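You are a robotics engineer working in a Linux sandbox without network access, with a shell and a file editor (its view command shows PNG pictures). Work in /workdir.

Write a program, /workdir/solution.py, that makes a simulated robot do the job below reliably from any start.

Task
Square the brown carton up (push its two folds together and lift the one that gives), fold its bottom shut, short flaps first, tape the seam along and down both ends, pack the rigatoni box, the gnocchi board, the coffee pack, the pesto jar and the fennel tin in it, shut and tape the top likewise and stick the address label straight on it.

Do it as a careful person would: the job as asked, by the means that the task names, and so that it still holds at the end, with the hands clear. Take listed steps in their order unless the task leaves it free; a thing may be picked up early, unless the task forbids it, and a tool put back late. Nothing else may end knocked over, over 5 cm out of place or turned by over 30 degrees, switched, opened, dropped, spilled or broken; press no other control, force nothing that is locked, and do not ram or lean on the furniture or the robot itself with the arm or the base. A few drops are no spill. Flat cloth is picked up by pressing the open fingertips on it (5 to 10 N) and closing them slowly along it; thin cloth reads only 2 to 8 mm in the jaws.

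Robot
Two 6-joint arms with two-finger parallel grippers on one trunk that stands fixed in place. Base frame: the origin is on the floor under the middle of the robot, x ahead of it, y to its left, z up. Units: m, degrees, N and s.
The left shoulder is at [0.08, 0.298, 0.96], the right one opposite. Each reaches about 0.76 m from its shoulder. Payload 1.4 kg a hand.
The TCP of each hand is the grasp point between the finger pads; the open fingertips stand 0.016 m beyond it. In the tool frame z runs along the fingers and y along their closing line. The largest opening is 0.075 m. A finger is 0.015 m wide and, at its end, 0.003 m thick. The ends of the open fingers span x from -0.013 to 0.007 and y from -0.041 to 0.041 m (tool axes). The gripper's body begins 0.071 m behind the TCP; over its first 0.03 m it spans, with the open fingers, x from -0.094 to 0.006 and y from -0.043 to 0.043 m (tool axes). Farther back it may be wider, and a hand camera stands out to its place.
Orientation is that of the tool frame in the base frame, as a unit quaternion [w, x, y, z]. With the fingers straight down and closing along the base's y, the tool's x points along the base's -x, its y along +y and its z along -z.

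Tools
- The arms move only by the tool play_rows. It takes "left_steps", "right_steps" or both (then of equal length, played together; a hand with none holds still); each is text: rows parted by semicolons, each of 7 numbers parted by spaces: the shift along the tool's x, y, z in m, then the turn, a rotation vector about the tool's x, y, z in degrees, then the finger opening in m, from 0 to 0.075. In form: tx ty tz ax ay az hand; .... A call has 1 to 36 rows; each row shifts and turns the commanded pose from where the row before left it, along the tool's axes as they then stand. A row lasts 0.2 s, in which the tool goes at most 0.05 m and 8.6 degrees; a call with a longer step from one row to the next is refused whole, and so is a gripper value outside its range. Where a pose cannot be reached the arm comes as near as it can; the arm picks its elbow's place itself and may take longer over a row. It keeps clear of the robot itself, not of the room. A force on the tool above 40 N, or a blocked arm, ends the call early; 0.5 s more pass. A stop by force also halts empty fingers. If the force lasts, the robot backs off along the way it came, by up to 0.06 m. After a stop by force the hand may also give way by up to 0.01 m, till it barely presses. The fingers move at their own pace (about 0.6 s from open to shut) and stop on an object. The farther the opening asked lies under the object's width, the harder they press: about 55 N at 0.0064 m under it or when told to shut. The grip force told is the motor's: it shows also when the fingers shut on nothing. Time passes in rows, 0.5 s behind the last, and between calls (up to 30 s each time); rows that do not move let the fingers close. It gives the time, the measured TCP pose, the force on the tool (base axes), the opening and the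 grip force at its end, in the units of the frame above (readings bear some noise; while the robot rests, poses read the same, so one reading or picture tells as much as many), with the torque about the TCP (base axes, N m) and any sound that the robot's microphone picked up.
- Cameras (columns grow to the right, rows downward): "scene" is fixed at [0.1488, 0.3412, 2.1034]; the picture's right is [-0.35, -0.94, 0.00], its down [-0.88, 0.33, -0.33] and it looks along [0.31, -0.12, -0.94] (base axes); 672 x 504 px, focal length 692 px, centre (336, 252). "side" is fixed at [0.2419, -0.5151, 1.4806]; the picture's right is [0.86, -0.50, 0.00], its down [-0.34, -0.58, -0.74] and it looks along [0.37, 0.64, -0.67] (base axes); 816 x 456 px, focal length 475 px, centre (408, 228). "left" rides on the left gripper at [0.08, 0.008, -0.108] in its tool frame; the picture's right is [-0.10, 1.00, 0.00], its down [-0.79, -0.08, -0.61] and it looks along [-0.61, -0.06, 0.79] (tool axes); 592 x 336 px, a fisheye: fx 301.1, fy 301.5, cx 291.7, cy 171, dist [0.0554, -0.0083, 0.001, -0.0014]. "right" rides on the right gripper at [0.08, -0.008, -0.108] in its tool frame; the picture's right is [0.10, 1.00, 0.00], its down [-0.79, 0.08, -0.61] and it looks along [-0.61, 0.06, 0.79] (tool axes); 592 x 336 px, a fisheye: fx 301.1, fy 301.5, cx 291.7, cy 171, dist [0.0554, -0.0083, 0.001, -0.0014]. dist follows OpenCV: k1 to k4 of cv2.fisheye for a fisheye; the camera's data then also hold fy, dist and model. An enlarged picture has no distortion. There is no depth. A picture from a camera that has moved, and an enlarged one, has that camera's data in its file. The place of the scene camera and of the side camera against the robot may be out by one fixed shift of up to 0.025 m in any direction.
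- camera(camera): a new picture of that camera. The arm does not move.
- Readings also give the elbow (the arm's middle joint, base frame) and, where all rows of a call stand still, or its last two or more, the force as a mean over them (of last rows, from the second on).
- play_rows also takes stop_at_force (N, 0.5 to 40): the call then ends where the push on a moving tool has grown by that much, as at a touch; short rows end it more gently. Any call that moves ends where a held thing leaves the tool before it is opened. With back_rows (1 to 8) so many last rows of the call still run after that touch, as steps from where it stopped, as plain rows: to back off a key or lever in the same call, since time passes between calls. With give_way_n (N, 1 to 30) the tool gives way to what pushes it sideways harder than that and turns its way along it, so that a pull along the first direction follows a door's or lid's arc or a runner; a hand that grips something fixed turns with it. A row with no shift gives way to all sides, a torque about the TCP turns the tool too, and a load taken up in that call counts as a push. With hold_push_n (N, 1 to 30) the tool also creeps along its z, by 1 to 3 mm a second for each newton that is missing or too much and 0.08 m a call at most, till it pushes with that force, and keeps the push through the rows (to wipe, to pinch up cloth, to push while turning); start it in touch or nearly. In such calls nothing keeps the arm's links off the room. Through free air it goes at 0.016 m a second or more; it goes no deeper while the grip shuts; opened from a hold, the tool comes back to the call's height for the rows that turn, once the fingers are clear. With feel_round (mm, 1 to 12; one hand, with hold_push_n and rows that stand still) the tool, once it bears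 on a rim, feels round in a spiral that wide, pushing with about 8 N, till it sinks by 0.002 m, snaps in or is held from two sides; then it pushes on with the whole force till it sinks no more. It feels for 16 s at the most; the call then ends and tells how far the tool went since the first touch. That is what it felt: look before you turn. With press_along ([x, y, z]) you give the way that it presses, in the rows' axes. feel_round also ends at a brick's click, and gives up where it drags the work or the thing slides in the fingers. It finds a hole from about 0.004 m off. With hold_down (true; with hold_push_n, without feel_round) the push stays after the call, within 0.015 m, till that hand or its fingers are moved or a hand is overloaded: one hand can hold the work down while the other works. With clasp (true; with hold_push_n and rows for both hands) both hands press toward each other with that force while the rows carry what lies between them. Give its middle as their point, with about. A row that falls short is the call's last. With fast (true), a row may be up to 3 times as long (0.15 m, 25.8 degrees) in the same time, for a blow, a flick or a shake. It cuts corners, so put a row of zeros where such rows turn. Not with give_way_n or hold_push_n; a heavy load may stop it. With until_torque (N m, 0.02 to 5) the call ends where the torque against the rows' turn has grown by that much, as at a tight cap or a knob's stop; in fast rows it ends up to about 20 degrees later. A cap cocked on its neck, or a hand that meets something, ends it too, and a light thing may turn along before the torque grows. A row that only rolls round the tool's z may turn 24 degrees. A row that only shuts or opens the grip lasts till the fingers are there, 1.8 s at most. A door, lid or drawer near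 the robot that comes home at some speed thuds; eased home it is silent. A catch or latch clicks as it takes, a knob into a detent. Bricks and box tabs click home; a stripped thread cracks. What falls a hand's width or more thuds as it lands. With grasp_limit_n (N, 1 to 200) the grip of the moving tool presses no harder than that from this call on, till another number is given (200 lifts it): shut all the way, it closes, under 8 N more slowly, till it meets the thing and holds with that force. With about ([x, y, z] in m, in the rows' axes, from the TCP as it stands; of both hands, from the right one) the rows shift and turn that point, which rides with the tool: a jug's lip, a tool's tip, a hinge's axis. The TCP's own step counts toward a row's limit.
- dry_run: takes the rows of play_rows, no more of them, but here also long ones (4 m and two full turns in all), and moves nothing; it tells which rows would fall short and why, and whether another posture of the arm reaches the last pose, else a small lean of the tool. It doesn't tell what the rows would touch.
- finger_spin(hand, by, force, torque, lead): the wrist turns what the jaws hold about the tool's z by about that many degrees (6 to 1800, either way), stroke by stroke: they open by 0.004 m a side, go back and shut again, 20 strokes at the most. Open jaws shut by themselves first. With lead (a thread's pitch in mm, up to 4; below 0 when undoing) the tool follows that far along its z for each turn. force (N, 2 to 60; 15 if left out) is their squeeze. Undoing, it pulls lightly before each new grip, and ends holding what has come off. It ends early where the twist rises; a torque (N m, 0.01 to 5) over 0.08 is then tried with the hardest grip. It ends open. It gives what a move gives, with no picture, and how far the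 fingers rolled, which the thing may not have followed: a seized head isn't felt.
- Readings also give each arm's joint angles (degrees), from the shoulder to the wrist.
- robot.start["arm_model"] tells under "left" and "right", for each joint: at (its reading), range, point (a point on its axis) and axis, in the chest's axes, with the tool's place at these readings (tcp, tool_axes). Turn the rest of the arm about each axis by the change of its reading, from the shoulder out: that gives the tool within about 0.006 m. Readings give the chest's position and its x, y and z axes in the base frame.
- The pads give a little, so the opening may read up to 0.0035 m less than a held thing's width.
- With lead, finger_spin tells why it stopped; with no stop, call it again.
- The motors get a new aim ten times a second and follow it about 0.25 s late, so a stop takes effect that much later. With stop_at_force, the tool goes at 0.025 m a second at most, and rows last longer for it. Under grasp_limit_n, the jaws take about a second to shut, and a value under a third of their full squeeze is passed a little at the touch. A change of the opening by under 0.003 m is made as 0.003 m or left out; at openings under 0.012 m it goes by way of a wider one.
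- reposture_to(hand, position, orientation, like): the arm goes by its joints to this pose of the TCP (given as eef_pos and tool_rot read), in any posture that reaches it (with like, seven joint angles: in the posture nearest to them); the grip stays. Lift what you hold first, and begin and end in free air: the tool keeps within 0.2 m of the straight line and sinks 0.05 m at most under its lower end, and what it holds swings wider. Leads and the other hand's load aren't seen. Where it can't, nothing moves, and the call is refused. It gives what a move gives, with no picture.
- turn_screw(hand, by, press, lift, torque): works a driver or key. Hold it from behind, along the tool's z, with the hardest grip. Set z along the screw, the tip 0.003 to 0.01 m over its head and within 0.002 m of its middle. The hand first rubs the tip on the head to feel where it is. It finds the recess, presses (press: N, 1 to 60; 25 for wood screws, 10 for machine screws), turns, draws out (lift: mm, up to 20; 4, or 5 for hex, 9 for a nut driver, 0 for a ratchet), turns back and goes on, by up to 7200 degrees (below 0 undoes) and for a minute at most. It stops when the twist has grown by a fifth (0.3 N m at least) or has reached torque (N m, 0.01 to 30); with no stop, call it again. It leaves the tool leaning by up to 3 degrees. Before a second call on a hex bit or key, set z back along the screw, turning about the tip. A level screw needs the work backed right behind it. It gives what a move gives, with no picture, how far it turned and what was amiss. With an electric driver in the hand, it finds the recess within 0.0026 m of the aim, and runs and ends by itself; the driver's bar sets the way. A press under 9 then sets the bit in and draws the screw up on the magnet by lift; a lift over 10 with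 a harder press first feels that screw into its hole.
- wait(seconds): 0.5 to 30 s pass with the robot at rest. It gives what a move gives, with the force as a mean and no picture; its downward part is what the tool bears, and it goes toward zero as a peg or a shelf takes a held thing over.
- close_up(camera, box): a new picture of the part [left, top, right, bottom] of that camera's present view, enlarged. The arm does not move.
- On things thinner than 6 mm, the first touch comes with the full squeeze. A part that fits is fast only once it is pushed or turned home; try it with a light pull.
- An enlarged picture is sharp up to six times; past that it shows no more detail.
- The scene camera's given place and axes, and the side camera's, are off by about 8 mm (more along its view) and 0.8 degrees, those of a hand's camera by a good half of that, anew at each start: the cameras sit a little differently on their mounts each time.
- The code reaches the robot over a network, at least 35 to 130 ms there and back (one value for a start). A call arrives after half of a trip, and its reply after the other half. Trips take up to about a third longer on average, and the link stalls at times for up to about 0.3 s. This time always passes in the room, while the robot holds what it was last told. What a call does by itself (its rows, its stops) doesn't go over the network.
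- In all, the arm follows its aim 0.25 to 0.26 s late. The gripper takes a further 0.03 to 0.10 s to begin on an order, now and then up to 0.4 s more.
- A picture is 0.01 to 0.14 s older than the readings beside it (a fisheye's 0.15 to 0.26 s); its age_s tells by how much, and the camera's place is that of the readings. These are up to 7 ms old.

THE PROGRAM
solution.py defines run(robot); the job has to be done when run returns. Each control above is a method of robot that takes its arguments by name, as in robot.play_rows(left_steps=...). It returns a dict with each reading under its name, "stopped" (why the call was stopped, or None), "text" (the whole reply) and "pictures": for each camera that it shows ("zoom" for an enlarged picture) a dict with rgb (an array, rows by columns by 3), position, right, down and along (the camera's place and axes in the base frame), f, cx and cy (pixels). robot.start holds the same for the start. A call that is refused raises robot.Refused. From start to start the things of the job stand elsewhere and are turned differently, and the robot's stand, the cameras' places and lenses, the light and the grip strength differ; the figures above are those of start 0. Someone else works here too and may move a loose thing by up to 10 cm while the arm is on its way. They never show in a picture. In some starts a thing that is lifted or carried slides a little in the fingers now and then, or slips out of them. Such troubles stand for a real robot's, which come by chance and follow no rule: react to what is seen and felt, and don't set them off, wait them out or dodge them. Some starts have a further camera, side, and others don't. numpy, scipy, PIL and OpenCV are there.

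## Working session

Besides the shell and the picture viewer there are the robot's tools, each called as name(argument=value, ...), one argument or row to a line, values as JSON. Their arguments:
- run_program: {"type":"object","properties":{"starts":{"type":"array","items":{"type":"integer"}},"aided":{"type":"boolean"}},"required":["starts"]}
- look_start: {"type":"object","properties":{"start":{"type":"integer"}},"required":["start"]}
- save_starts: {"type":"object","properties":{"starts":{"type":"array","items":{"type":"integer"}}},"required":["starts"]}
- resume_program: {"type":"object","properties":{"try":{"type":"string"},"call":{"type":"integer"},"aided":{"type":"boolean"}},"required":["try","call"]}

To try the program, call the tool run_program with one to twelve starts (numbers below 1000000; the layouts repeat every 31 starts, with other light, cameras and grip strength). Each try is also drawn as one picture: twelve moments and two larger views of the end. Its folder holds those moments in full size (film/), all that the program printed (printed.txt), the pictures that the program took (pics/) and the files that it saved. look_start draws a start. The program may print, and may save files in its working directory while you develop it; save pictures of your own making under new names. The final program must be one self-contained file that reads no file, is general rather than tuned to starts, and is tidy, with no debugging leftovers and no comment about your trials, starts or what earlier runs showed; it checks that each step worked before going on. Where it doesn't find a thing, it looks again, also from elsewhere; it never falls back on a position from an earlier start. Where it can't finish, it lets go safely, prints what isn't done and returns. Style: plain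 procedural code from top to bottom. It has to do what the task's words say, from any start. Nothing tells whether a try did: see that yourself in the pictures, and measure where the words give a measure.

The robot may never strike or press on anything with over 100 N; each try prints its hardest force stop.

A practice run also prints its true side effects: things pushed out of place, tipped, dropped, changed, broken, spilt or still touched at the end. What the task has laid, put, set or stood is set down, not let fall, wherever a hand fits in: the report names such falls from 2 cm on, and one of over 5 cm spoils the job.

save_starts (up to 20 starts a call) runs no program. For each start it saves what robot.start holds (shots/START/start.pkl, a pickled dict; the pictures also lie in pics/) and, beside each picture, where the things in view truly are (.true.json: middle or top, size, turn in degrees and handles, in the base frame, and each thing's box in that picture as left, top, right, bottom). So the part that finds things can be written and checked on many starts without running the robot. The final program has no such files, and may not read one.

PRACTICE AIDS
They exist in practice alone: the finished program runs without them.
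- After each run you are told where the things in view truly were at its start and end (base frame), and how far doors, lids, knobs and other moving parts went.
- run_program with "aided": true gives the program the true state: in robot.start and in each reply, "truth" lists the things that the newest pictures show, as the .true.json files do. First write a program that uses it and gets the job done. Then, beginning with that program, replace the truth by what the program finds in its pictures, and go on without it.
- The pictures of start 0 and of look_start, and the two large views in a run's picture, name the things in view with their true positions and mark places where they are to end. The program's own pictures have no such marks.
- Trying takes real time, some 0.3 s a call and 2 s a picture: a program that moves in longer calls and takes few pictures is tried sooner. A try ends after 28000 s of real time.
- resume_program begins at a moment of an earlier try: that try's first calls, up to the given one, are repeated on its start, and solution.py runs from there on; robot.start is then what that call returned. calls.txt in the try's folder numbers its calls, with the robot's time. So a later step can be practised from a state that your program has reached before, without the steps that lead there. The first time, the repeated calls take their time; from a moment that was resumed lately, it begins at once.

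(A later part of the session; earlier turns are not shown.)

View /workdir/v/m.png

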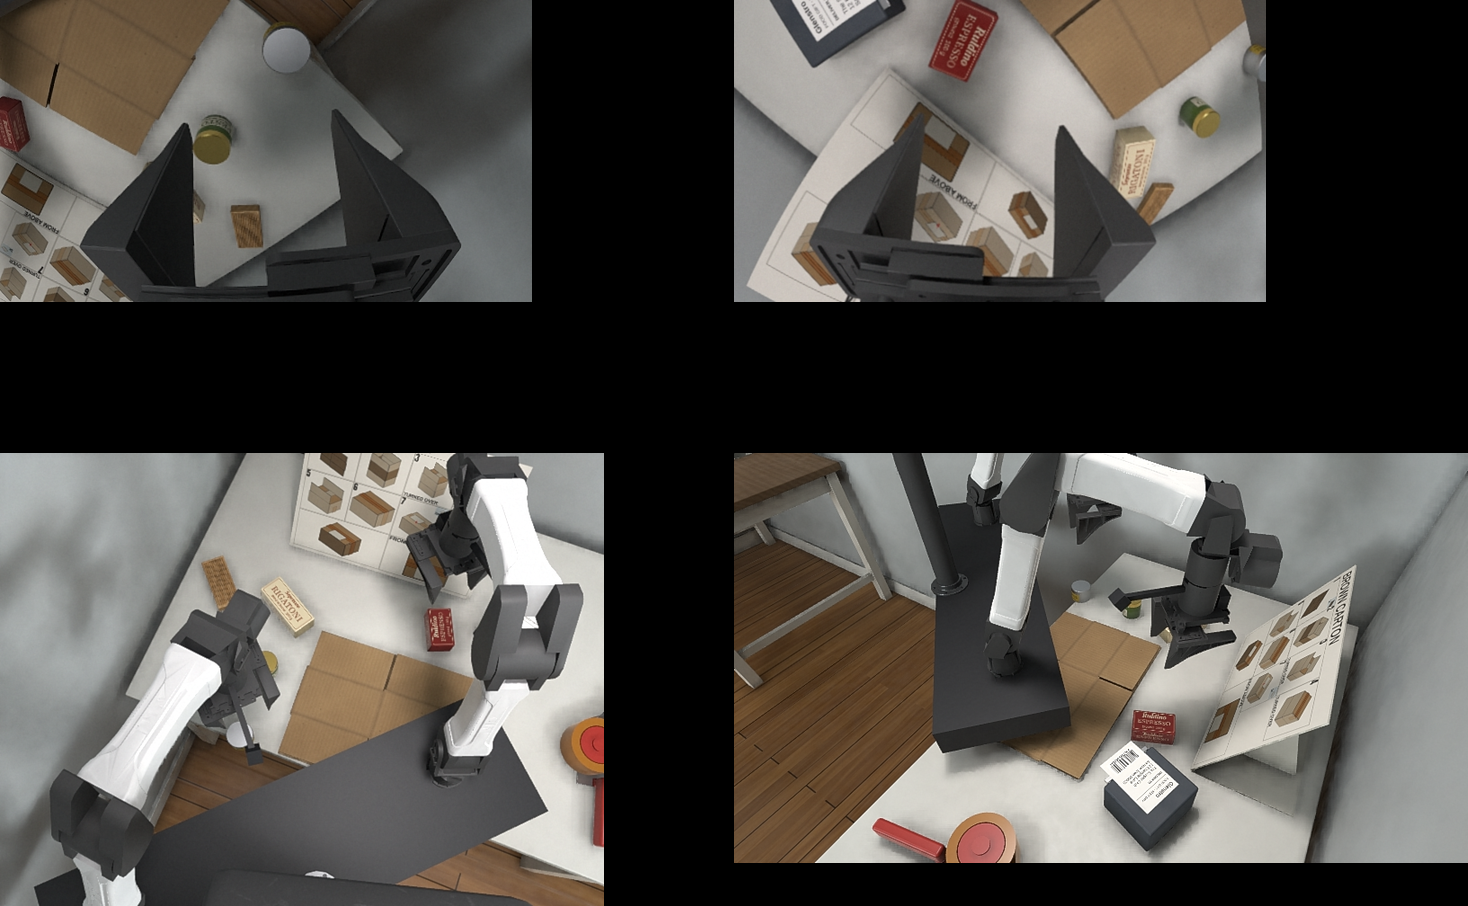

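```bash
cd /workdir && ls -la && cat parts.txt && cat build.py && cat f4.py && cat dev.py && wc -l kin.py mot.py see.py plan.py job.py pack.py x.py dev.py
```

```text
total 2308
drwxr-xr-x  12 agent agent    4096 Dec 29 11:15 .
drwxr-xr-x  22 root  root     4096 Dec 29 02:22 ..
-rw-r--r--   1 agent agent     731 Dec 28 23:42 a1.py
-rw-r--r--   1 agent agent     484 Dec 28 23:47 a2.py
-rw-r--r--   1 agent agent     478 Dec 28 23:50 a3.py
-rw-r--r--   1 agent agent    1331 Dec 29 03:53 ana.py
drwxr-xr-x   2 agent agent    4096 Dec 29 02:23 bak1
drwxr-xr-x   2 agent agent    4096 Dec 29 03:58 bak2
drwxr-xr-x   2 agent agent    4096 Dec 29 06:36 bak3
drwxr-xr-x   2 agent agent    4096 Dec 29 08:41 bak4
drwxr-xr-x   2 agent agent    4096 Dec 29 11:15 bak5
-rw-r--r--   1 agent agent    1006 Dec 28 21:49 build.py
-rw-r--r--   1 agent agent  497704 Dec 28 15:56 cal.pkl
-rw-r--r--   1 agent agent    4250 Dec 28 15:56 cal.py
-rw-r--r--   1 agent agent 1188002 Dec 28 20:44 cal2.pkl
-rw-r--r--   1 agent agent    1177 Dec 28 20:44 cal2.py
-rw-r--r--   1 agent agent    3285 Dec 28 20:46 cal3.py
-rw-r--r--   1 agent agent    1223 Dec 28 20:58 cal4.py
-rw-r--r--   1 agent agent    1743 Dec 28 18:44 col.py
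-rw-r--r--   1 agent agent    8134 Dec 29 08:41 dev.py
-rw-r--r--   1 agent agent    4024 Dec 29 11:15 dry.py
-rw-r--r--   1 agent agent    1057 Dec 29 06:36 dry2.py
-rw-r--r--   1 agent agent    1230 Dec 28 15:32 e1.py
-rw-r--r--   1 agent agent    1540 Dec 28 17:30 e10.py
-rw-r--r--   1 agent agent    1861 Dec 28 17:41 e11.py
-rw-r--r--   1 agent agent     789 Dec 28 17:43 e12.py
-rw-r--r--   1 agent agent     658 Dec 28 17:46 e13.py
-rw-r--r--   1 agent agent    1819 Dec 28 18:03 e14.py
-rw-r--r--   1 agent agent    1117 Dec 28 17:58 e15.py
-rw-r--r--   1 agent agent     641 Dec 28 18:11 e16.py
-rw-r--r--   1 agent agent     841 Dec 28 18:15 e17.py
-rw-r--r--   1 agent agent    1679 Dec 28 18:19 e18.py
-rw-r--r--   1 agent agent    1922 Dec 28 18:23 e19.py
-rw-r--r--   1 agent agent    1352 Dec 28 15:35 e2.py
-rw-r--r--   1 agent agent    1012 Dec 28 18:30 e20.py
-rw-r--r--   1 agent agent    1202 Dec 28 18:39 e21.py
-rw-r--r--   1 agent agent    1065 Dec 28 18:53 e22.py
-rw-r--r--   1 agent agent     236 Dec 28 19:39 e23.py
-rw-r--r--   1 agent agent    1176 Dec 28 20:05 e24.py
-rw-r--r--   1 agent agent    4058 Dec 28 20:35 e25.py
-rw-r--r--   1 agent agent     757 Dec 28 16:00 e3.py
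-rw-r--r--   1 agent agent    2114 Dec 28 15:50 e4.py
-rw-r--r--   1 agent agent     911 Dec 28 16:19 e5.py
-rw-r--r--   1 agent agent    1000 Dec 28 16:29 e6.py
-rw-r--r--   1 agent agent    1540 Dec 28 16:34 e7.py
-rw-r--r--   1 agent agent    1454 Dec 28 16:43 e8.py
-rw-r--r--   1 agent agent    1173 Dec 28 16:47 e8b.py
-rw-r--r--   1 agent agent     955 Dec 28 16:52 e8c.py
-rw-r--r--   1 agent agent    1476 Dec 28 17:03 e9.py
-rw-r--r--   1 agent agent     285 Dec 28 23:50 ed.py
-rw-r--r--   1 agent agent    1328 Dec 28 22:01 f1.py
-rw-r--r--   1 agent agent     207 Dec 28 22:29 f2.py
-rw-r--r--   1 agent agent    4430 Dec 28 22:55 f3.py
-rw-r--r--   1 agent agent     130 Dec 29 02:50 f4.py
-rw-r--r--   1 agent agent     284 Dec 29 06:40 f5.py
-rw-r--r--   1 agent agent    2196 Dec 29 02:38 g1.py
-rw-r--r--   1 agent agent    2223 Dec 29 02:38 g1d.py
-rw-r--r--   1 agent agent    1378 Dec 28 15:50 gen.py
-rw-r--r--   1 agent agent   45197 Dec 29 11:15 job.py
-rw-r--r--   1 agent agent   11464 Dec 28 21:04 job_old.py
-rw-r--r--   1 agent agent   20599 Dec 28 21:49 job_v2.py
-rw-r--r--   1 agent agent   25313 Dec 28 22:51 job_v3.py
-rw-r--r--   1 agent agent    2949 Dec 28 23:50 kin.py
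-rwxr-xr-x   1 agent agent     488 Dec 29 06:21 l2.sh
-rw-r--r--   1 agent agent    1733 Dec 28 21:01 lay.py
-rwxr-xr-x   1 agent agent     332 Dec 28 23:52 lg.sh
-rw-r--r--   1 agent agent    1106 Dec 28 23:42 log.txt
-rw-r--r--   1 agent agent     456 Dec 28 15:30 mont.py
-rw-r--r--   1 agent agent    8824 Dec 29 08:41 mot.py
-rw-r--r--   1 agent agent   18301 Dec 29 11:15 pack.py
-rw-r--r--   1 agent agent      44 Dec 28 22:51 parts.txt
drwxr-xr-x   2 agent agent    4096 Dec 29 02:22 pics
-rw-r--r--   1 agent agent    8267 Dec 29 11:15 plan.py
-rwxr-xr-x   1 agent agent     371 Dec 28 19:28 rs.sh
drwxr-xr-x 149 agent agent    4096 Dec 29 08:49 runs
-rw-r--r--   1 agent agent   21218 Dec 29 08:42 see.py
-rwxr-xr-x   1 agent agent     297 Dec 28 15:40 sh.sh
drwxr-xr-x  33 agent agent    4096 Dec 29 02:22 shots
-rw-r--r--   1 agent agent    2065 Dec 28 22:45 slot.py
-rw-r--r--   1 agent agent  113030 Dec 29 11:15 solution.py
drwxr-xr-x   3 agent agent    4096 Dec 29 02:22 start0
-rw-r--r--   1 agent agent     757 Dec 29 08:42 t.py
-rw-r--r--   1 agent agent     247 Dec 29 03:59 t1.py
-rwxr-xr-x   1 agent agent     410 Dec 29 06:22 t2.sh
-rw-r--r--   1 agent agent     850 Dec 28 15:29 tab.py
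-rw-r--r--   1 agent agent    8663 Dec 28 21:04 tcal.pkl
-rw-r--r--   1 agent agent    2031 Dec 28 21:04 tcal.py
-rw-r--r--   1 agent agent     916 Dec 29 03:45 tp.py
-rwxr-xr-x   1 agent agent     447 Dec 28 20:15 tr.sh
-rw-r--r--   1 agent agent     974 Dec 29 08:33 tsnd.py
-rw-r--r--   1 agent agent    1212 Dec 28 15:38 util.py
drwxr-xr-x   2 agent agent    4096 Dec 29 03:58 v
-rw-r--r--   1 agent agent    1416 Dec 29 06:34 vgood.py
-rw-r--r--   1 agent agent    1285 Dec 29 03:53 vhov.py
-rw-r--r--   1 agent agent    1318 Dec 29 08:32 vloc.py
-rw-r--r--   1 agent agent    1083 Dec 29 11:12 vsur.py
-rw-r--r--   1 agent agent    1236 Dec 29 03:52 vtape.py
-rw-r--r--   1 agent agent       0 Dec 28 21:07 x.py
kin.py mot.py see.py plan.py job.py pack.py
import sys,base64,zlib,pickle,os,glob
# usage: build.py exp.py [run_start markname|call]...
parts=open('parts.txt').read().split()
s=''.join(open(f).read() for f in parts)+open('dev.py').read()
R={}
for run,at in zip(sys.argv[2::2],sys.argv[3::2]):
    d=glob.glob('runs/%03d_*'%int(run.split('_')[0]))
    d=[x for x in d if '_' not in run or x.endswith('start'+run.split('_')[1])][0]
    if at.isdigit():
        f=open(d+'/states.pkl','rb'); st=None
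        while True:
            try: x=pickle.load(f)
            except EOFError: break
            if x[0]<=int(at): st=x
        b=pickle.dumps(st)
    else: b=open(d+'/mark_%s.pkl'%at,'rb').read()
    n=pickle.loads(b)[0]; t=[float(l.split()[1]) for l in open(d+'/calls.txt') if l.split() and l.split()[0]==str(n)]
    R[t[0] if t else 0]=base64.b64encode(zlib.compress(b)).decode(); print('resume',d,'at call',n,t)
s+='RESUME=%r\n'%R
s+=open('x.py').read()+open(sys.argv[1]).read()
compile(s,'solution.py','exec'); open('solution.py','w').write(s)
def main(robot):
    PEEK[0]=("hang","hooked","pinch","taken","label0","label1","label2","label3","half","down")
    whole(robot)

import time, pickle, base64, zlib, traceback
from PIL import Image
np.set_printoptions(precision=3, suppress=True, linewidth=200)
NC=[0]; TRUTH={}; WARNED={}; PEEK=[()]; NP=[0]; PICS0={}
def log(*a):
    with open('log.txt','a') as f: print(*a,file=f)
def print(*a,file=None,_p=print):
    if file is None: log('PRINT',NC[0],*a); _p(*a)
    else: _p(*a,file=file)
def force(hand): return vec(*S.last.get(hand+'_mean force', S.last[hand+'_ft_force']))
_call=call
def call(tool,**args):
    t=time.time()
    r=_call(tool,**args); NC[0]+=1
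    with open('trace.txt','a') as f:
        s='%d %s t=%s real=%.1f '%(NC[0],tool,S.last['time_s'],time.time()-t)+str({k:v for k,v in args.items() if not k.endswith('_steps')})
        for h in SIDE:
            if h+'_steps' in args:
                p,R=pose(h); s+='\n    %s cmd %s err %s rot %s ff %s F %s w %.4f q %s'%(h[0],contact(h,S.cmd[h]).round(3),((contact(h)-contact(h,S.cmd[h]))*1000).round(0),turn_of(R@S.cmd[h][1].T).round(0),S.cmd[h].push.round(0),force(h).round(0),width(h),S.last[h+'_joint angles'])
        extra=[l for l in r['text'].split('\n') if l and not l.startswith(('left_','right_','chest','time_s','right joints allow','left joints allow','stops so far','head pan'))]
        if tool not in('camera','close_up') and (extra or r['stopped']):
            s+='\n    !! %s %s'%(r['stopped'],extra)
            if r['stopped'] or any(not e.startswith('heard: rip') for e in extra): log('!!',NC[0],(r['stopped'] or ' | '.join(extra))[:110])
        print(s,file=f)
    if 'truth' in r: TRUTH.update({t['name']:dict(t,call=NC[0]) for t in r['truth']})
    return r
def plain(v):
    if isinstance(v,tuple) and type(v).__name__=='Good': return ('GD',[(d,k) for d in('GOODS','TOPPLED') for k,x in globals()[d].items() if x is v][0])
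    if isinstance(v,tuple) and hasattr(v,'_fields'): return ('NT',type(v).__name__,tuple(v))
    if isinstance(v,dict): return {k:(np.zeros(x.shape[:2]+(0,),np.uint8) if k in('rgb','red') else plain(x)) for k,x in v.items()}
    return v
def unplain(v):
    if isinstance(v,tuple) and len(v)==2 and isinstance(v[0],str) and v[0]=='GD': return globals()[v[1][0]][v[1][1]]
    if isinstance(v,tuple) and len(v)==3 and isinstance(v[0],str) and v[0]=='NT': return globals()[v[1]](*v[2])
    if isinstance(v,dict): return {k:unplain(x) for k,x in v.items()}
    return v
def snapshot():
    if not PICS0: PICS0.update(plain(S.robot.start['pictures']))
    return NC[0],{k:plain(v) for k,v in S.__dict__.items() if k not in('robot','last')},PICS0,TRUTH
_play=play
def play(*a,**k):
    try: _play(*a,**k)
    except Stopped:
        peek('STOP',1); raise
    with open('states.pkl','ab') as f: pickle.dump(snapshot(),f)
def save(pic,name):
    Image.fromarray(np.ascontiguousarray(pic['rgb'])).save(name+'.png')
    pickle.dump({k:v for k,v in pic.items() if k!='rgb'},open(name+'.pkl','wb'))
def shot(name,cam,P=None,half=0.2):
    snapshot(); cam=cam if cam in PICS0 else 'scene'; full=PICS0[cam]
    if P is None or cam in SIDE: p=call('camera',camera=cam)['pictures'][cam]
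    else:
        H,W=full['rgb'].shape[:2]; u,v=np.clip(project(full,P),20,(W-20,H-20)); r=half*full['f']/np.linalg.norm(P-full['position'])
        p=call('close_up',camera=cam,box=[int(max(0,u-r)),int(max(0,v-r*H/W)),int(min(W,u+r)),int(min(H,v+r*H/W))])['pictures']['zoom']
    save(p,name); return p
def mark(name):
    pickle.dump(snapshot(),open('mark_%s.pkl'%name,'wb')); log('<%s %d %.0fs>'%(name,NC[0],S.last['time_s']))
def restore(robot):
    n,d,p,t=pickle.loads(zlib.decompress(base64.b64decode(RESUME[min(RESUME,key=lambda t:abs(t-robot.start.get('time_s',0)))])))
    NC[0]=n; S.heard=""; S.firmer=0; S.shapes=dict(GOODS); S.gun_taken=False; S.carried=None; S.__dict__.update(unplain(d)); PICS0.update(p); TRUTH.update(t); S.robot=robot
    S.last=robot.start; S.gun_home=getattr(S,'gun_home',S.gun)
    if 'left_eef_pos' not in S.last: call('wait',seconds=0.5)
def truly(name):
    t=TRUTH.get(name); return t and t['call']>NC[0]-3 and Find(gauge(t['centre']),t['yaw']+bearing(S.gauge[0]@X),t['tilt'])
def versus(name,at,odd=0):
    t=truly(name)
    if odd and at.score>1.42 and (not t or np.linalg.norm((at.p-t.p)[:2])<0.008): return ''
    return '%s %.2f'%(name[:3],at.score)+(' e%s %.0f'%(((at.p-t.p)[:2]*1000).round(0),wrap(2*(at.yaw-t.yaw))/2) if t else '')
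def inspect(box,tag):
    shot(tag+'_l','left'); shot(tag+'_r','right'); shot(tag+'_s','scene',box.c,0.18)
def angles():
    return ' '.join('%s=%.0f'%(''.join(w[0] for w in n.split()[2:]),t['now']) for n,t in sorted(TRUTH.items()) if 'now' in t and t['call']>NC[0]-4 and (abs(t['now'])>1.5) and not n.endswith(('left wall','back wall')))
_eased=eased
def eased(hand,p,R,spare=3.0):
    p1,R1=_eased(hand,p,R,spare); d=np.linalg.norm(turn_of(R1@R.T)); e=np.linalg.norm(p1+R1@S.point[hand]-p-R@S.point[hand])*1000
    if d+e>8 and d+e>WARNED.get((hand,NC[0]),(0,))[0]: WARNED[hand,NC[0]]=(d+e,'%s %s %s %.0fdeg %.0fmm'%([f.name for f in traceback.extract_stack() if f.name not in('play','command','eased','travel','swing_path','guide','<genexpr>','<dictcomp>')][-1],p.round(2),solve_arm(hand,p,R)[0].round(0),d,e))
    return p1,R1
def peek(n,always=0,c=None,half=0.36):
    NP[0]+=1
    if always or PEEK[0] is None or n in PEEK[0]:
        shot('p%03d_%s'%(NC[0],n),'side',getattr(S,'focus',vec(0.42,-0.07,0.86)) if c is None else c,half); log('%d:%s'%(NC[0],n),*([angles()] if always else []))
def gauge(p):
    G,a,b=S.gauge; return b+G@(vec(*p)-a)
_study_carton=study_carton
def study_carton():
    snapshot(); TRUTH.update({t['name']:dict(t,call=0) for t in S.robot.start.get('truth',[])})
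    box=_study_carton(); S.gauge=(np.eye(3),ZERO,ZERO)
    if 'brown carton' in TRUTH:
        c=TRUTH['brown carton']; F=rz(c['yaw']+90); S.gauge=(rz(heading(box.F))@F.T,vec(*c['centre'][:2],0)-0.085*F@Y,middle_of(box)*vec(1,1,0))
    log('cal',(S.gauge[2]-S.gauge[1])*1000,'%.1f'%bearing(S.gauge[0]@X),[S.errors[h][:6].round(1) for h in SIDE]); return box
_carton_pictures=carton_pictures; KEPT=[None]
def carton_pictures(box):
    KEPT[0]=_carton_pictures(box); return KEPT[0]
def packed(pic): return dict({k:v for k,v in pic.items() if k not in('raw','red')},rgb=cv2.imencode('.png',np.clip(np.where(pic['rgb']>0,np.maximum(pic['rgb'],2),0),0,255).astype(np.uint8))[1])
_locate=locate
def locate(*guesses):
    box=guesses[0]; s=''; tm=None; r=None
    try: r=_locate(*guesses)
    finally: pickle.dump(([packed(p) for p in KEPT[0]],[tuple(b) for b in guesses],dict(TRUTH),S.gauge,NC[0]),open('loc_%03d.pkl'%NC[0],'wb'))
    m=middle_of(r.box); S.focus=m; k=[all(np.all(a==b) for a,b in zip(g[2:],r.box[2:])) and is_lying(g)==is_lying(r.box) for g in guesses].index(True)
    s='%.0f,%.0f/%.0f'%(*m[:2]*100,heading(r.box.F))+(' g%d'%k if k else '')+' s%.2f'%r.support
    if np.linalg.norm((r.box.c-box.c)[:2])>0.012: s+=' off %s'%((r.box.c-box.c)[:2]*1000).round(0)
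    if abs(r.shape[0]-90)>6: s+=' a%.0f'%r.shape[0]
    if 0<r.box.upper[1]<90: s+=' %s'%r.shape[1:3].round(0)
    new={k:t for k,t in TRUTH.items() if t['call']>NC[0]-4}
    for p,q in (('brown carton','brown carton back wall'),('brown carton left wall','brown carton right wall')):
        if p in new and q in new: tm=gauge((vec(*new[p]['centre'])+new[q]['centre'])/2)
    if tm is not None and np.linalg.norm((m-tm)[:2])>0.004: s+=' ERR %s'%((m-tm)*1000).round(0)
    a=[w for w in angles().split() if not any(lo<=float(w.split('=')[1])<=hi for lo,hi in ((-4,4),(50,55),(85,93)))]
    log('L%d'%NC[0],s,*a); return r
EASY=dict(unclasp=26,clasp=26,take_good=27,stow=27)
def report():
    W={}
    for k,v in WARNED.items(): W[k[0],v[1].split()[0]]=max(W.get((k[0],v[1].split()[0]),(0,)),(v[0],k[1],v[1]))
    for k,v in W.items():
        if k[1]!='watch' and v[0]>EASY.get(k[1],14): log('EASED',k[0],*v[1:])
    WARNED.clear()
whole=run
def run(robot):
    try: main(robot)
    except (Stopped,Unfinished) as e: log('FAIL',type(e).__name__,str(e)[:60],[f.name for f in traceback.extract_tb(e.__traceback__)][2:5])
    except Exception: log(traceback.format_exc()[-700:])
    report(); log('END',NC[0],S.last['time_s'])
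   100 kin.py
   216 mot.py
   413 see.py
   172 plan.py
   915 job.py
   362 pack.py
     0 x.py
   124 dev.py
  2302 total
```

```bash
cd /workdir && export OMP_NUM_THREADS=1 OPENBLAS_NUM_THREADS=1 && python3 build.py f4.py && ls runs | tail -15
```

```text
062_start58
062_start60
062_start61
063_start62
063_start63
063_start65
063_start66
063_start67
063_start68
063_start69
063_start70
063_start71
063_start72
063_start73
063_start74
```

```bash
cd /workdir && cat kin.py mot.py plan.py
```

```text
from collections import namedtuple
from contextlib import suppress

import cv2
import numpy as np
from scipy.spatial.transform import Rotation as Rot

TABLE = 0.74
SIDE = {"left": 1.0, "right": -1.0}
LIMITS = np.array([[-148, 173], [-88, 118], [2, 175], [-88, 88], [2, 178], [-118, 118]], float)
DOWN = np.diag([-1.0, 1.0, -1.0])
WRIST_TO_TCP = np.array([0.044, 0.0, 0.1664])
X, Y, Z = np.eye(3)


def vec(*a):
    return np.array(a, float)


def unit(v):
    v = np.asarray(v, float)
    return v / (np.linalg.norm(v) + 1e-12)


def rx(a):
    c, s = np.cos(np.radians(a)), np.sin(np.radians(a))
    return np.array([[1, 0, 0], [0, c, -s], [0, s, c]])


def ry(a):
    c, s = np.cos(np.radians(a)), np.sin(np.radians(a))
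    return np.array([[c, 0, s], [0, 1, 0], [-s, 0, c]])


def rz(a):
    c, s = np.cos(np.radians(a)), np.sin(np.radians(a))
    return np.array([[c, -s, 0], [s, c, 0], [0, 0, 1]])


def turn(v):
    return Rot.from_rotvec(np.radians(v)).as_matrix()


def turn_of(R):
    return np.degrees(Rot.from_matrix(R).as_rotvec())


def wrap(a):
    return (a + 180.0) % 360.0 - 180.0


def sin(a):
    return np.sin(np.radians(a))


def cos(a):
    return np.cos(np.radians(a))


def ramp(a, xs, ys):
    return float(np.interp(a, xs, ys))


def bearing(v):
    return np.degrees(np.arctan2(v[1], v[0]))


def arm_points(hand, q):
    """Shoulder, elbow, wrist pitch joint, wrist middle, TCP and tool axes for six joint angles."""
    s = SIDE[hand]
    A = rz(-s * q[0])
    shoulder = vec(0.06, 0.3 * s, 0.96) + A @ vec(0.02, 0, 0)
    elbow = shoulder + A @ ry(q[1]) @ vec(0, 0, 0.264)
    pitch = elbow + A @ ry(q[1] + q[2]) @ vec(-0.06, 0, 0.245)
    wrist = pitch + A @ ry(q[1] + q[2] + q[3]) @ vec(0, 0, 0.074)
    R = A @ ry(q[1] + q[2] + q[3] - 180) @ rx(s * (q[4] - 90)) @ DOWN @ rz(-s * q[5])
    return shoulder, elbow, pitch, wrist, wrist + R @ WRIST_TO_TCP, R


def solve_arm(hand, p, R):
    """Joint angles for a TCP pose and the smallest margin to a limit in degrees (below 0: out of reach)."""
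    s = SIDE[hand]
    w = p - R @ WRIST_TO_TCP - vec(0.06, 0.3 * s, 0.96)
    az = np.degrees(np.arctan2(w[1], w[0]))
    M = rz(-az) @ R
    z = M[:, 2]
    yaw = np.degrees(np.arcsin(np.clip(z[1], -1, 1)))
    phi = wrap(np.degrees(np.arctan2(-z[0], -z[2])) + 45) - 45
    N = (ry(phi) @ rx(yaw) @ DOWN).T @ M
    roll = np.degrees(np.arctan2(N[1, 0], N[0, 0]))
    r = np.hypot(w[0], w[1]) - 0.02 + 0.074 * np.sin(np.radians(phi))
    h = w[2] + 0.074 * np.cos(np.radians(phi))
    a, b, d = 0.264, 0.25224, np.hypot(r, h)
    c = (d * d - a * a - b * b) / (2 * a * b)
    bend = np.arccos(np.clip(c, -1, 1))
    q2 = np.degrees(np.arctan2(r, h) - np.arctan2(b * np.sin(bend), a + b * np.cos(bend)))
    q3 = np.degrees(bend) + 13.76
    q = vec(-s * az, q2, q3, phi + 180 - q2 - q3, 90 + s * yaw, -s * roll)
    margin = min((q - LIMITS[:, 0]).min(), (LIMITS[:, 1] - q).min(), (a + b - d) * 1000)
    return q, margin


STIFFNESS = vec(380, 430, 230, 23, 13, 11)
TIP = vec(-0.003, 0.0, 0.016)
ZERO = np.zeros(3)
Way = namedtuple("Way", "p R grip push", defaults=(None, ZERO))


class State:
    """What the program knows: the robot, its last reply and the commanded poses."""


class Stopped(Exception):
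    """A move did not get through."""


class Unfinished(Exception):
    """A step of the job cannot be done."""


S = State()


def read_pose(hand):
    w = S.last[hand + "_tool_rot"]
    return vec(*S.last[hand + "_eef_pos"]), Rot.from_quat([w[1], w[2], w[3], w[0]]).as_matrix()


def offset_pose(hand, p, R, offsets):
    """The pose that the tool has when the joints stand so many degrees further."""
    q = solve_arm(hand, p, R)[0]
    p0, R0 = arm_points(hand, q)[4:]
    p1, R1 = arm_points(hand, q + offsets)[4:]
    return p + p1 - p0, R1 @ R0.T @ R


def true_pose(hand, p, R, errors):
    """Where the tool is when it reads so. The errors begin with six of the joints and three of the arm's place."""
    p, R = offset_pose(hand, p, R, errors[:6])
    return p + errors[6:9], R


def pose(hand):
    return true_pose(hand, *read_pose(hand), S.errors[hand])


def width(hand):
    return S.last[hand + "_grip_width"]


def call(tool, **args):
    reply = getattr(S.robot, tool)(**args)
    if "left_eef_pos" in reply:
        S.last = reply
    S.heard += "".join(line for line in reply["text"].splitlines() if line.startswith("heard"))
    return reply


def begin(robot):
    S.robot, S.last = robot, robot.start
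    S.errors = {"left": np.zeros(15), "right": np.zeros(15), "scene": np.zeros(6)}
    S.white, S.adrift, S.sources, S.heard = {}, set(), {}, ""
    S.load = {h: (0.0, ZERO) for h in SIDE}
    S.point, S.into = {h: TIP for h in SIDE}, ZERO
    S.first = {h: read_pose(h) for h in SIDE}
    S.sent = dict(S.first)
    S.goods, S.shapes, S.packed, S.label, S.around, S.doubted = {}, dict(GOODS), [], None, [], ZERO
    S.gun, S.gun_home, S.gun_taken, S.firmer = None, None, False, 0
    S.edge, S.bounds = 0.0, vec(0.55, 0.44)
    S.cmd = {h: Way(*pose(h), 0.075) for h in SIDE}


def tool(azimuth, tilt=0.0, roll=0.0):
    """Tool axes: fingers down, leant by tilt so that they point along the azimuth, rolled about themselves."""
    return rz(azimuth) @ ry(-tilt) @ DOWN @ rz(roll)


def tip(p, R, grip=None, push=ZERO):
    """The waypoint that puts the middle between the fingertips at p."""
    return Way(p - R @ TIP, R, grip, push)


def blend(a, b, t):
    return Way(a.p + t * (b.p - a.p), a.R @ turn(t * turn_of(a.R.T @ b.R)), b.grip, a.push + t * (b.push - a.push))


def eased(hand, p, R, spare=3.0):
    """The pose, turned about the working point or drawn in as little as keeps the joints off their ends."""
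    point = p + R @ S.point[hand]
    for _ in range(40):
        q = solve_arm(hand, point - R @ S.point[hand], R)[0]
        allowed = np.clip(q, LIMITS[:, 0] + spare, LIMITS[:, 1] - spare)
        shoulder, _, pitch, _, _, R = arm_points(hand, allowed)
        if q[2] < 28:
            axis = np.cross(pitch - point, shoulder - point)
            if np.linalg.norm(axis) > 0.04:
                R = turn(unit(axis)) @ R
            else:
                point = point + 0.002 * unit(shoulder - point)
        elif np.abs(q - allowed).max() < 1:
            break
    return point - R @ S.point[hand], R


def command(hand, way):
    """The pose to ask for, so that the soft joints come to rest at the waypoint under its push and the load."""
    bend = np.zeros(6)
    weight, centre = S.load[hand]
    if weight or way.push.any():
        q = solve_arm(hand, way.p, way.R)[0]
        near = [arm_points(hand, q + d)[4:] for d in np.vstack([np.zeros(6), 0.1 * np.eye(6)])]
        work = np.array([(p + R @ S.point[hand]) @ way.push + (p + R @ centre)[2] * weight for p, R in near])
        bend = np.degrees((work[1:] - work[0]) / np.radians(0.1) / STIFFNESS)
    errors = S.errors[hand]
    return eased(hand, *offset_pose(hand, way.p - errors[6:9], way.R, bend - errors[:6]))


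def play(paths, step=0.03, swing=7.0, rest=0, **options):
    """Takes each hand through its list of waypoints; the lists run in step."""
    rows = {h: [] for h in paths}
    at = {h: S.cmd[h] for h in paths}
    sent = {h: S.sent[h] for h in paths}
    for k in range(max(len(w) for w in paths.values())):
        goal, n = {}, 1
        for h, ways in paths.items():
            g = Way(*ways[min(k, len(ways) - 1)])
            goal[h] = g._replace(grip=at[h].grip) if g.grip is None else g
            (p0, R0), sent[h] = sent[h], command(h, g)
            n = max(n, np.linalg.norm(sent[h][0] - p0) / step, np.linalg.norm(turn_of(R0.T @ sent[h][1])) / swing)
        n = int(np.ceil(n - 1e-6))
        for h in paths:
            rows[h] += [blend(at[h], goal[h], (i + 1) / n) for i in range(n)]
        at = goal
    for h in rows:
        rows[h] += [rows[h][-1]] * rest
    for k in range(0, len(rows[h]), 36):
        for h in rows:
            text = []
            for way in rows[h][k:k + 36]:
                (p0, R0), (p1, R1) = S.sent[h], command(h, way)
                shift, spin = R0.T @ (p1 - p0), turn_of(R0.T @ R1)
                part = 1 / max(1.0, np.linalg.norm(shift) / 0.049, np.linalg.norm(spin) / 8.5)
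                text.append("%.5f %.5f %.5f %.3f %.3f %.3f %.4f" % (*(part * shift), *(part * spin), way.grip))
                S.sent[h], S.cmd[h] = (p0 + R0 @ (part * shift), R0 @ turn(part * spin)), way
            options[h + "_steps"] = ";".join(text)
        reply = call("play_rows", **options)
        if reply["stopped"] or "out of reach" in reply["text"]:
            for h in SIDE:
                S.sent[h], S.cmd[h] = read_pose(h), Way(*pose(h), S.cmd[h].grip)
            S.adrift = set(SIDE)
            raise Stopped(reply["stopped"] or "out of reach")


def contact(hand, way=None):
    """Where the hand's working point is, or would be at a waypoint."""
    p, R = pose(hand) if way is None else way[:2]
    return p + R @ S.point[hand]


def effort(hand):
    """The force that the working point exerts, judged by how far it lags behind its waypoint."""
    way = S.cmd[hand]
    q = solve_arm(hand, way.p, way.R)[0]
    near = np.array([contact(hand, arm_points(hand, q + d)[4:]) for d in np.vstack([np.zeros(6), 0.1 * np.eye(6)])])
    lever = (near[1:] - near[0]) / np.radians(0.1)
    softness = lever.T @ (lever / STIFFNESS[:, None]) + 0.0006 * np.eye(3)
    return way.push + np.linalg.solve(softness, contact(hand, way) - contact(hand))


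def guide(hand, ways, most=3.0, **options):
    """Like play for one hand, but makes up for what holds it back. Along its push the hand follows the surface."""
    for way in ways:
        into, drag = unit(way.push), effort(hand)
        for normal in (S.into, into):
            drag = drag - normal * (normal @ drag)
        drag *= min(1.0, most / (np.linalg.norm(drag) + 1e-9))
        depth = np.clip(into @ (contact(hand) - contact(hand, way)), -0.012, 0.012) if S.into @ into > 0.9 else 0.0
        S.into = into
        play({hand: [way._replace(p=way.p + depth * into, push=way.push + drag)]}, **options)


def raised(way, by, grip=None):
    return Way(way.p + by * Z, way.R, grip)


def drawn_back(way, by):
    return Way(way.p - by * way.R @ Z, way.R, way.grip)


def joint_path(hand, *postures):
    """Waypoints along which the joints turn evenly from one posture to the next."""
    postures = [solve_arm(hand, *S.cmd[hand][:2])[0], *postures]
    return [Way(*arm_points(hand, a + t * (b - a))[4:], 0.075)
            for a, b in zip(postures, postures[1:]) for t in np.linspace(0.25, 1, 4)]


def swing_path(hand, goal, start=None, n=6):
    """Waypoints along which the joints turn evenly. The working point goes round the shoulder and rises early or sinks late."""
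    start, axis = start or S.cmd[hand], vec(0.06, 0.3 * SIDE[hand], 0)
    q0, q1 = (solve_arm(hand, *eased(hand, *way[:2]))[0] for way in (start, goal))
    a, b = (contact(hand, way) - axis for way in (start, goal))
    angle, ways = wrap(bearing(b) - bearing(a)), []
    for t in np.arange(1, n) / n:
        point = axis + rz(t * angle) @ (a + t * (rz(-angle) @ b - a)) + t * (1 - t) * abs(b[2] - a[2]) * Z
        R = arm_points(hand, q0 + t * (q1 - q0))[5]
        ways.append(Way(point - R @ S.point[hand], R, goal.grip))
    return ways + [goal]


def travel(goals, rest=0):
    """Takes the hands through free air. One that was stopped on an earlier move is given its place afresh."""
    play({h: swing_path(h, way) for h, way in goals.items()}, step=0.035, rest=rest)
    for hand in S.adrift & set(goals):
        x, y, z, w = Rot.from_matrix(S.sent[hand][1]).as_quat().tolist()
        call("reposture_to", hand=hand, position=S.sent[hand][0].tolist(), orientation=[w, x, y, z])
        S.adrift.remove(hand)


CAMERA = vec(0.08, 0, -0.108)
REST = vec(8, -55, 130, 75, 90, 0)
ROLLER, HUB, HANDLE, GUN_MASS = 0.012, vec(-0.099, 0.06, 0), vec(-0.193, 0.036, -0.003), vec(-0.113, 0.045, 0)


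def block(middle, yaw, length, breadth, top, bottom=TABLE):
    return vec(middle[0], middle[1], (top + bottom) / 2), rz(yaw), vec(length, breadth, top - bottom) / 2


STAND = block((0, 0), 0, 0.316, 0.86, 0.893, 0.82)


def loose_blocks(without=None):
    """The goods on the table, the label's feeder and the tape gun."""
    blocks = [block(at.p, at.yaw, S.shapes[name].size[0], S.shapes[name].size[-1], at.p[2])
              for name, at in S.goods.items() if name != without]
    if S.label:
        blocks.append(block(S.label.p + 0.026 * rz(S.label.yaw) @ X, S.label.yaw, 0.15, 0.14, 0.82))
    if S.gun:
        G = rz(S.gun.yaw)
        blocks += [block(S.gun.p, S.gun.yaw, 0.11, 0.11, 0.8), block(S.gun.p + G @ vec(-0.04, -0.035, 0), S.gun.yaw, 0.32, 0.06, 0.8)]
    return blocks


def room_blocks():
    """The table, the robot's stand, all that lies to the left of the goods, and the leaflet's place behind them."""
    return [block((0.5, 0), 0, 3, 3, TABLE, 0), STAND,
            block((0.5, S.bounds[1] + 0.5), 0, 3, 1, 2), block((S.bounds[0] + 0.5, 0.11), 0, 1, 0.46, 1.0)]


def carton_block(box):
    return block(box.c, heading(box.F), 2 * HALF_WIDE + 0.01, 2 * HALF_LONG + 0.01, box.c[2] + FLAP * cos(min(box.upper)))


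def gaps(points, blocks):
    """How far each point is from the nearest block."""
    middle, F, half = (np.array(part) for part in zip(*blocks))
    d = np.abs(np.einsum("...mj,mjk->...mk", points[..., None, :] - middle, F)) - half
    return (np.linalg.norm(np.maximum(d, 0), axis=-1) + np.minimum(d.max(-1), 0)).min(-1)


def to_spare(hand, way):
    """How many degrees the joints have left at a waypoint; below 0, it is out of reach."""
    errors = S.errors[hand]
    q, spare = solve_arm(hand, way.p - errors[6:9], way.R)
    return min(spare + 3, (q - errors[:6] - LIMITS[:, 0]).min(), (LIMITS[:, 1] - q + errors[:6]).min(), q[2] - 24 + min(spare, 0))


def strain(pairs, blocks=()):
    """How many degrees the joints lack for these waypoints of the hands, plus the millimetres that they lack in room."""
    total = 0.0
    for hand, way in (item for pair in pairs for item in pair.items()):
        points, radii = arm_balls(hand, way)
        elbow_bound = ramp(points[-1, 0], [-0.05, 0.15], [0.38, S.bounds[1]])
        from_stand = (gaps(points, [STAND]) - radii).min()
        lacks = [0.028 - from_stand, 3 * (0.021 - from_stand), points[-1, 1] + radii[-1] - elbow_bound]
        if blocks:
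            lacks.append(0.012 - (gaps(points, blocks) - radii).min())
        total += max(0, 3 - to_spare(hand, way)) + 1000 * np.maximum(0, lacks).sum()
    return total


def cheapest(options, extra):
    """Of pairs of a cost and a choice, the one that costs least when the extra cost of its choice is added."""
    best = (np.inf, None)
    for cost, choice in sorted(options, key=lambda option: option[0]):
        if cost < best[0]:
            best = min(best, (cost + extra(choice), choice), key=lambda option: option[0])
    return best


def arm_balls(hand, way):
    """The arm from its elbow on, as middles and radii."""
    q = solve_arm(hand, way.p, way.R)[0]
    shoulder, elbow, pitch, wrist, _, _ = arm_points(hand, q)
    half = (0.075 if way.grip is None else way.grip) / 2
    fingers = [(x, s * y, z, r) for s in (1, -1) for x, y, z, r in
               ((0.003, half + 0.001, 0.012, 0.003), (-0.009, half + 0.001, 0.012, 0.003), (-0.004, half + 0.006, -0.015, 0.007),
                (-0.03, half + 0.006, -0.015, 0.007), (-0.012, half + 0.022, -0.058, 0.009), (-0.07, half + 0.022, -0.058, 0.009),
                (-0.005, 0.035, -0.083, 0.012), (-0.083, 0.035, -0.083, 0.012))]
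    own = np.array(fingers + [(-0.044, 0, -0.125, 0.032), (-0.044, 0, -0.166, 0.035), (*CAMERA, 0.022)])
    motor = wrist + 0.065 * unit(np.cross(np.cross(Z, pitch - shoulder), pitch - wrist))
    points = np.vstack([way.p + own[:, :3] @ way.R.T, motor, np.linspace(pitch, elbow, 5)])
    return points, np.r_[own[:, 3], 0.03, [0.042] * 5]


def leeway(hand, way, blocks):
    """The room between the arm and the blocks."""
    points, radii = arm_balls(hand, way)
    return (gaps(points, blocks) - radii).min()


def get_to(goals, rest=0):
    """Like travel, with a second try after backing off."""
    if not tried(travel, goals, rest):
        travel(goals, rest)


def look_at(hand, target, distance, azimuths, blocks=()):
    """Takes a picture of the target with the hand's camera, from as steeply above as the arm allows."""
    blocks, now = [*blocks, *room_blocks(), *loose_blocks()], solve_arm(hand, *S.cmd[hand][:2])[0]

    def view(azimuth, tilt):
        R = tool(azimuth, tilt - 20)
        way = Way(target - distance * tool(azimuth, tilt) @ Z - R @ CAMERA, R, 0.075)
        swing = np.abs(solve_arm(hand, way.p, R)[0] - now).max()
        return tilt + 0.1 * swing + 9999 * max(0, 0.025 - leeway(hand, way, blocks)) + 50 * strain([{hand: way}]), way

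    get_to({hand: min((view(a, t) for a in azimuths for t in range(0, 61, 10)), key=lambda v: v[0])[1]}, rest=1)
    return snap(hand)


def free_spot(ideal, work, yaws=(0,), extra=lambda box: 0, inset=0.09):
    """The carton as near to the ideal as it stands well on the table, is clear of other things, and lets the hands work."""
    shifts, options = np.arange(-0.18, 0.181, 0.01), []
    moves = np.stack(np.meshgrid(shifts, shifts, [0.0]), -1).reshape(-1, 3)
    for yaw in yaws:
        box = moved(ideal, (0, 0, yaw))
        rim = np.array([on(box, a * HALF_WIDE, b * HALF_LONG, up) for a in (-1, -0.5, 0, 0.5, 1) for b in np.linspace(-1, 1, 7)
                        for up in (-WALL, -0.04, 0.02, FLAP)]) * vec(1, 1, 0) + (TABLE + 0.01) * Z
        gap = np.array([gaps(moves + point, loose_blocks()) for point in np.unique(rim.round(3), axis=0)]).min(0)
        short = np.maximum(S.edge + inset - middle_of(box)[0], 0.19 - rim[:, 0].min()) - moves[:, 0]
        costs = np.linalg.norm(moves, axis=1) + 0.002 * abs(yaw) + 10 * np.maximum(0, 0.02 - gap) + 20 * np.maximum(0, short)
        options += [(costs[k], moved(box, moves[k])) for k in np.argsort(costs)[:500]]
    return cheapest(options, lambda box: 0.008 * (strain(work(box), loose_blocks()) + extra(box)))[1]


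def watch(box):
    """Puts both hands up beside the carton, with their cameras on it."""
    middle = middle_of(box)
    get_to({h: tip(vec(min(middle[0] - 0.07, 0.36), middle[1] + 0.21 * s, middle[2] + 0.17), tool(-65 * s, 28), 0.075)
            for h, s in SIDE.items()}, rest=1)


def carton_pictures(box):
    return [snap("scene", middle_of(box), 0.25), snap("left"), snap("right")]


def go_to_rest():
    rest = {h: Way(*arm_points(h, REST)[4:], 0.075) for h in SIDE}
    away = {h: way for h, way in rest.items() if np.linalg.norm(way.p - S.cmd[h].p) > 0.001 or h in S.adrift}
    if away:
        get_to(away)


def best_fit(pics, guesses, reach, turns=(0,)):
    """The best fit that begins at one of the guesses or, while none is good, within the reach of them."""
    steps = np.arange(-reach, reach + 0.01, 0.06)
    shifts = [(x, y, a) for a in turns for x in steps for y in steps] + [(0, 0, 20), (0, 0, -20)]
    fits = []
    for shift in sorted(shifts, key=lambda shift: np.linalg.norm(shift * vec(1, 1, 0.004))):
        fits += [fit_carton(pics, moved(box, shift)) for box in guesses]
        if max(fit.support for fit in fits) > 0.6:
            break
    return max(fits, key=lambda fit: fit.support)


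def locate(*guesses):
    """Looks where the carton is and how it stands. If it isn't near a guess, looks for it with the arms out of the way."""
    watch(guesses[0])
    fit = best_fit(carton_pictures(guesses[0]), guesses, 0.06)
    if fit.support < 0.42:
        go_to_rest()
        scene = snap("scene", middle_of(guesses[0]), 0.4)
        rough = best_fit([scene], guesses, 0.18, (0, 30, -30)).box
        watch(rough)
        fit = best_fit([scene, snap("left"), snap("right")], [rough, *guesses], 0.06)
        need(fit.support > 0.3, "the carton is not to be seen as it should stand")
    S.around = [carton_block(fit.box)]
    return fit
```

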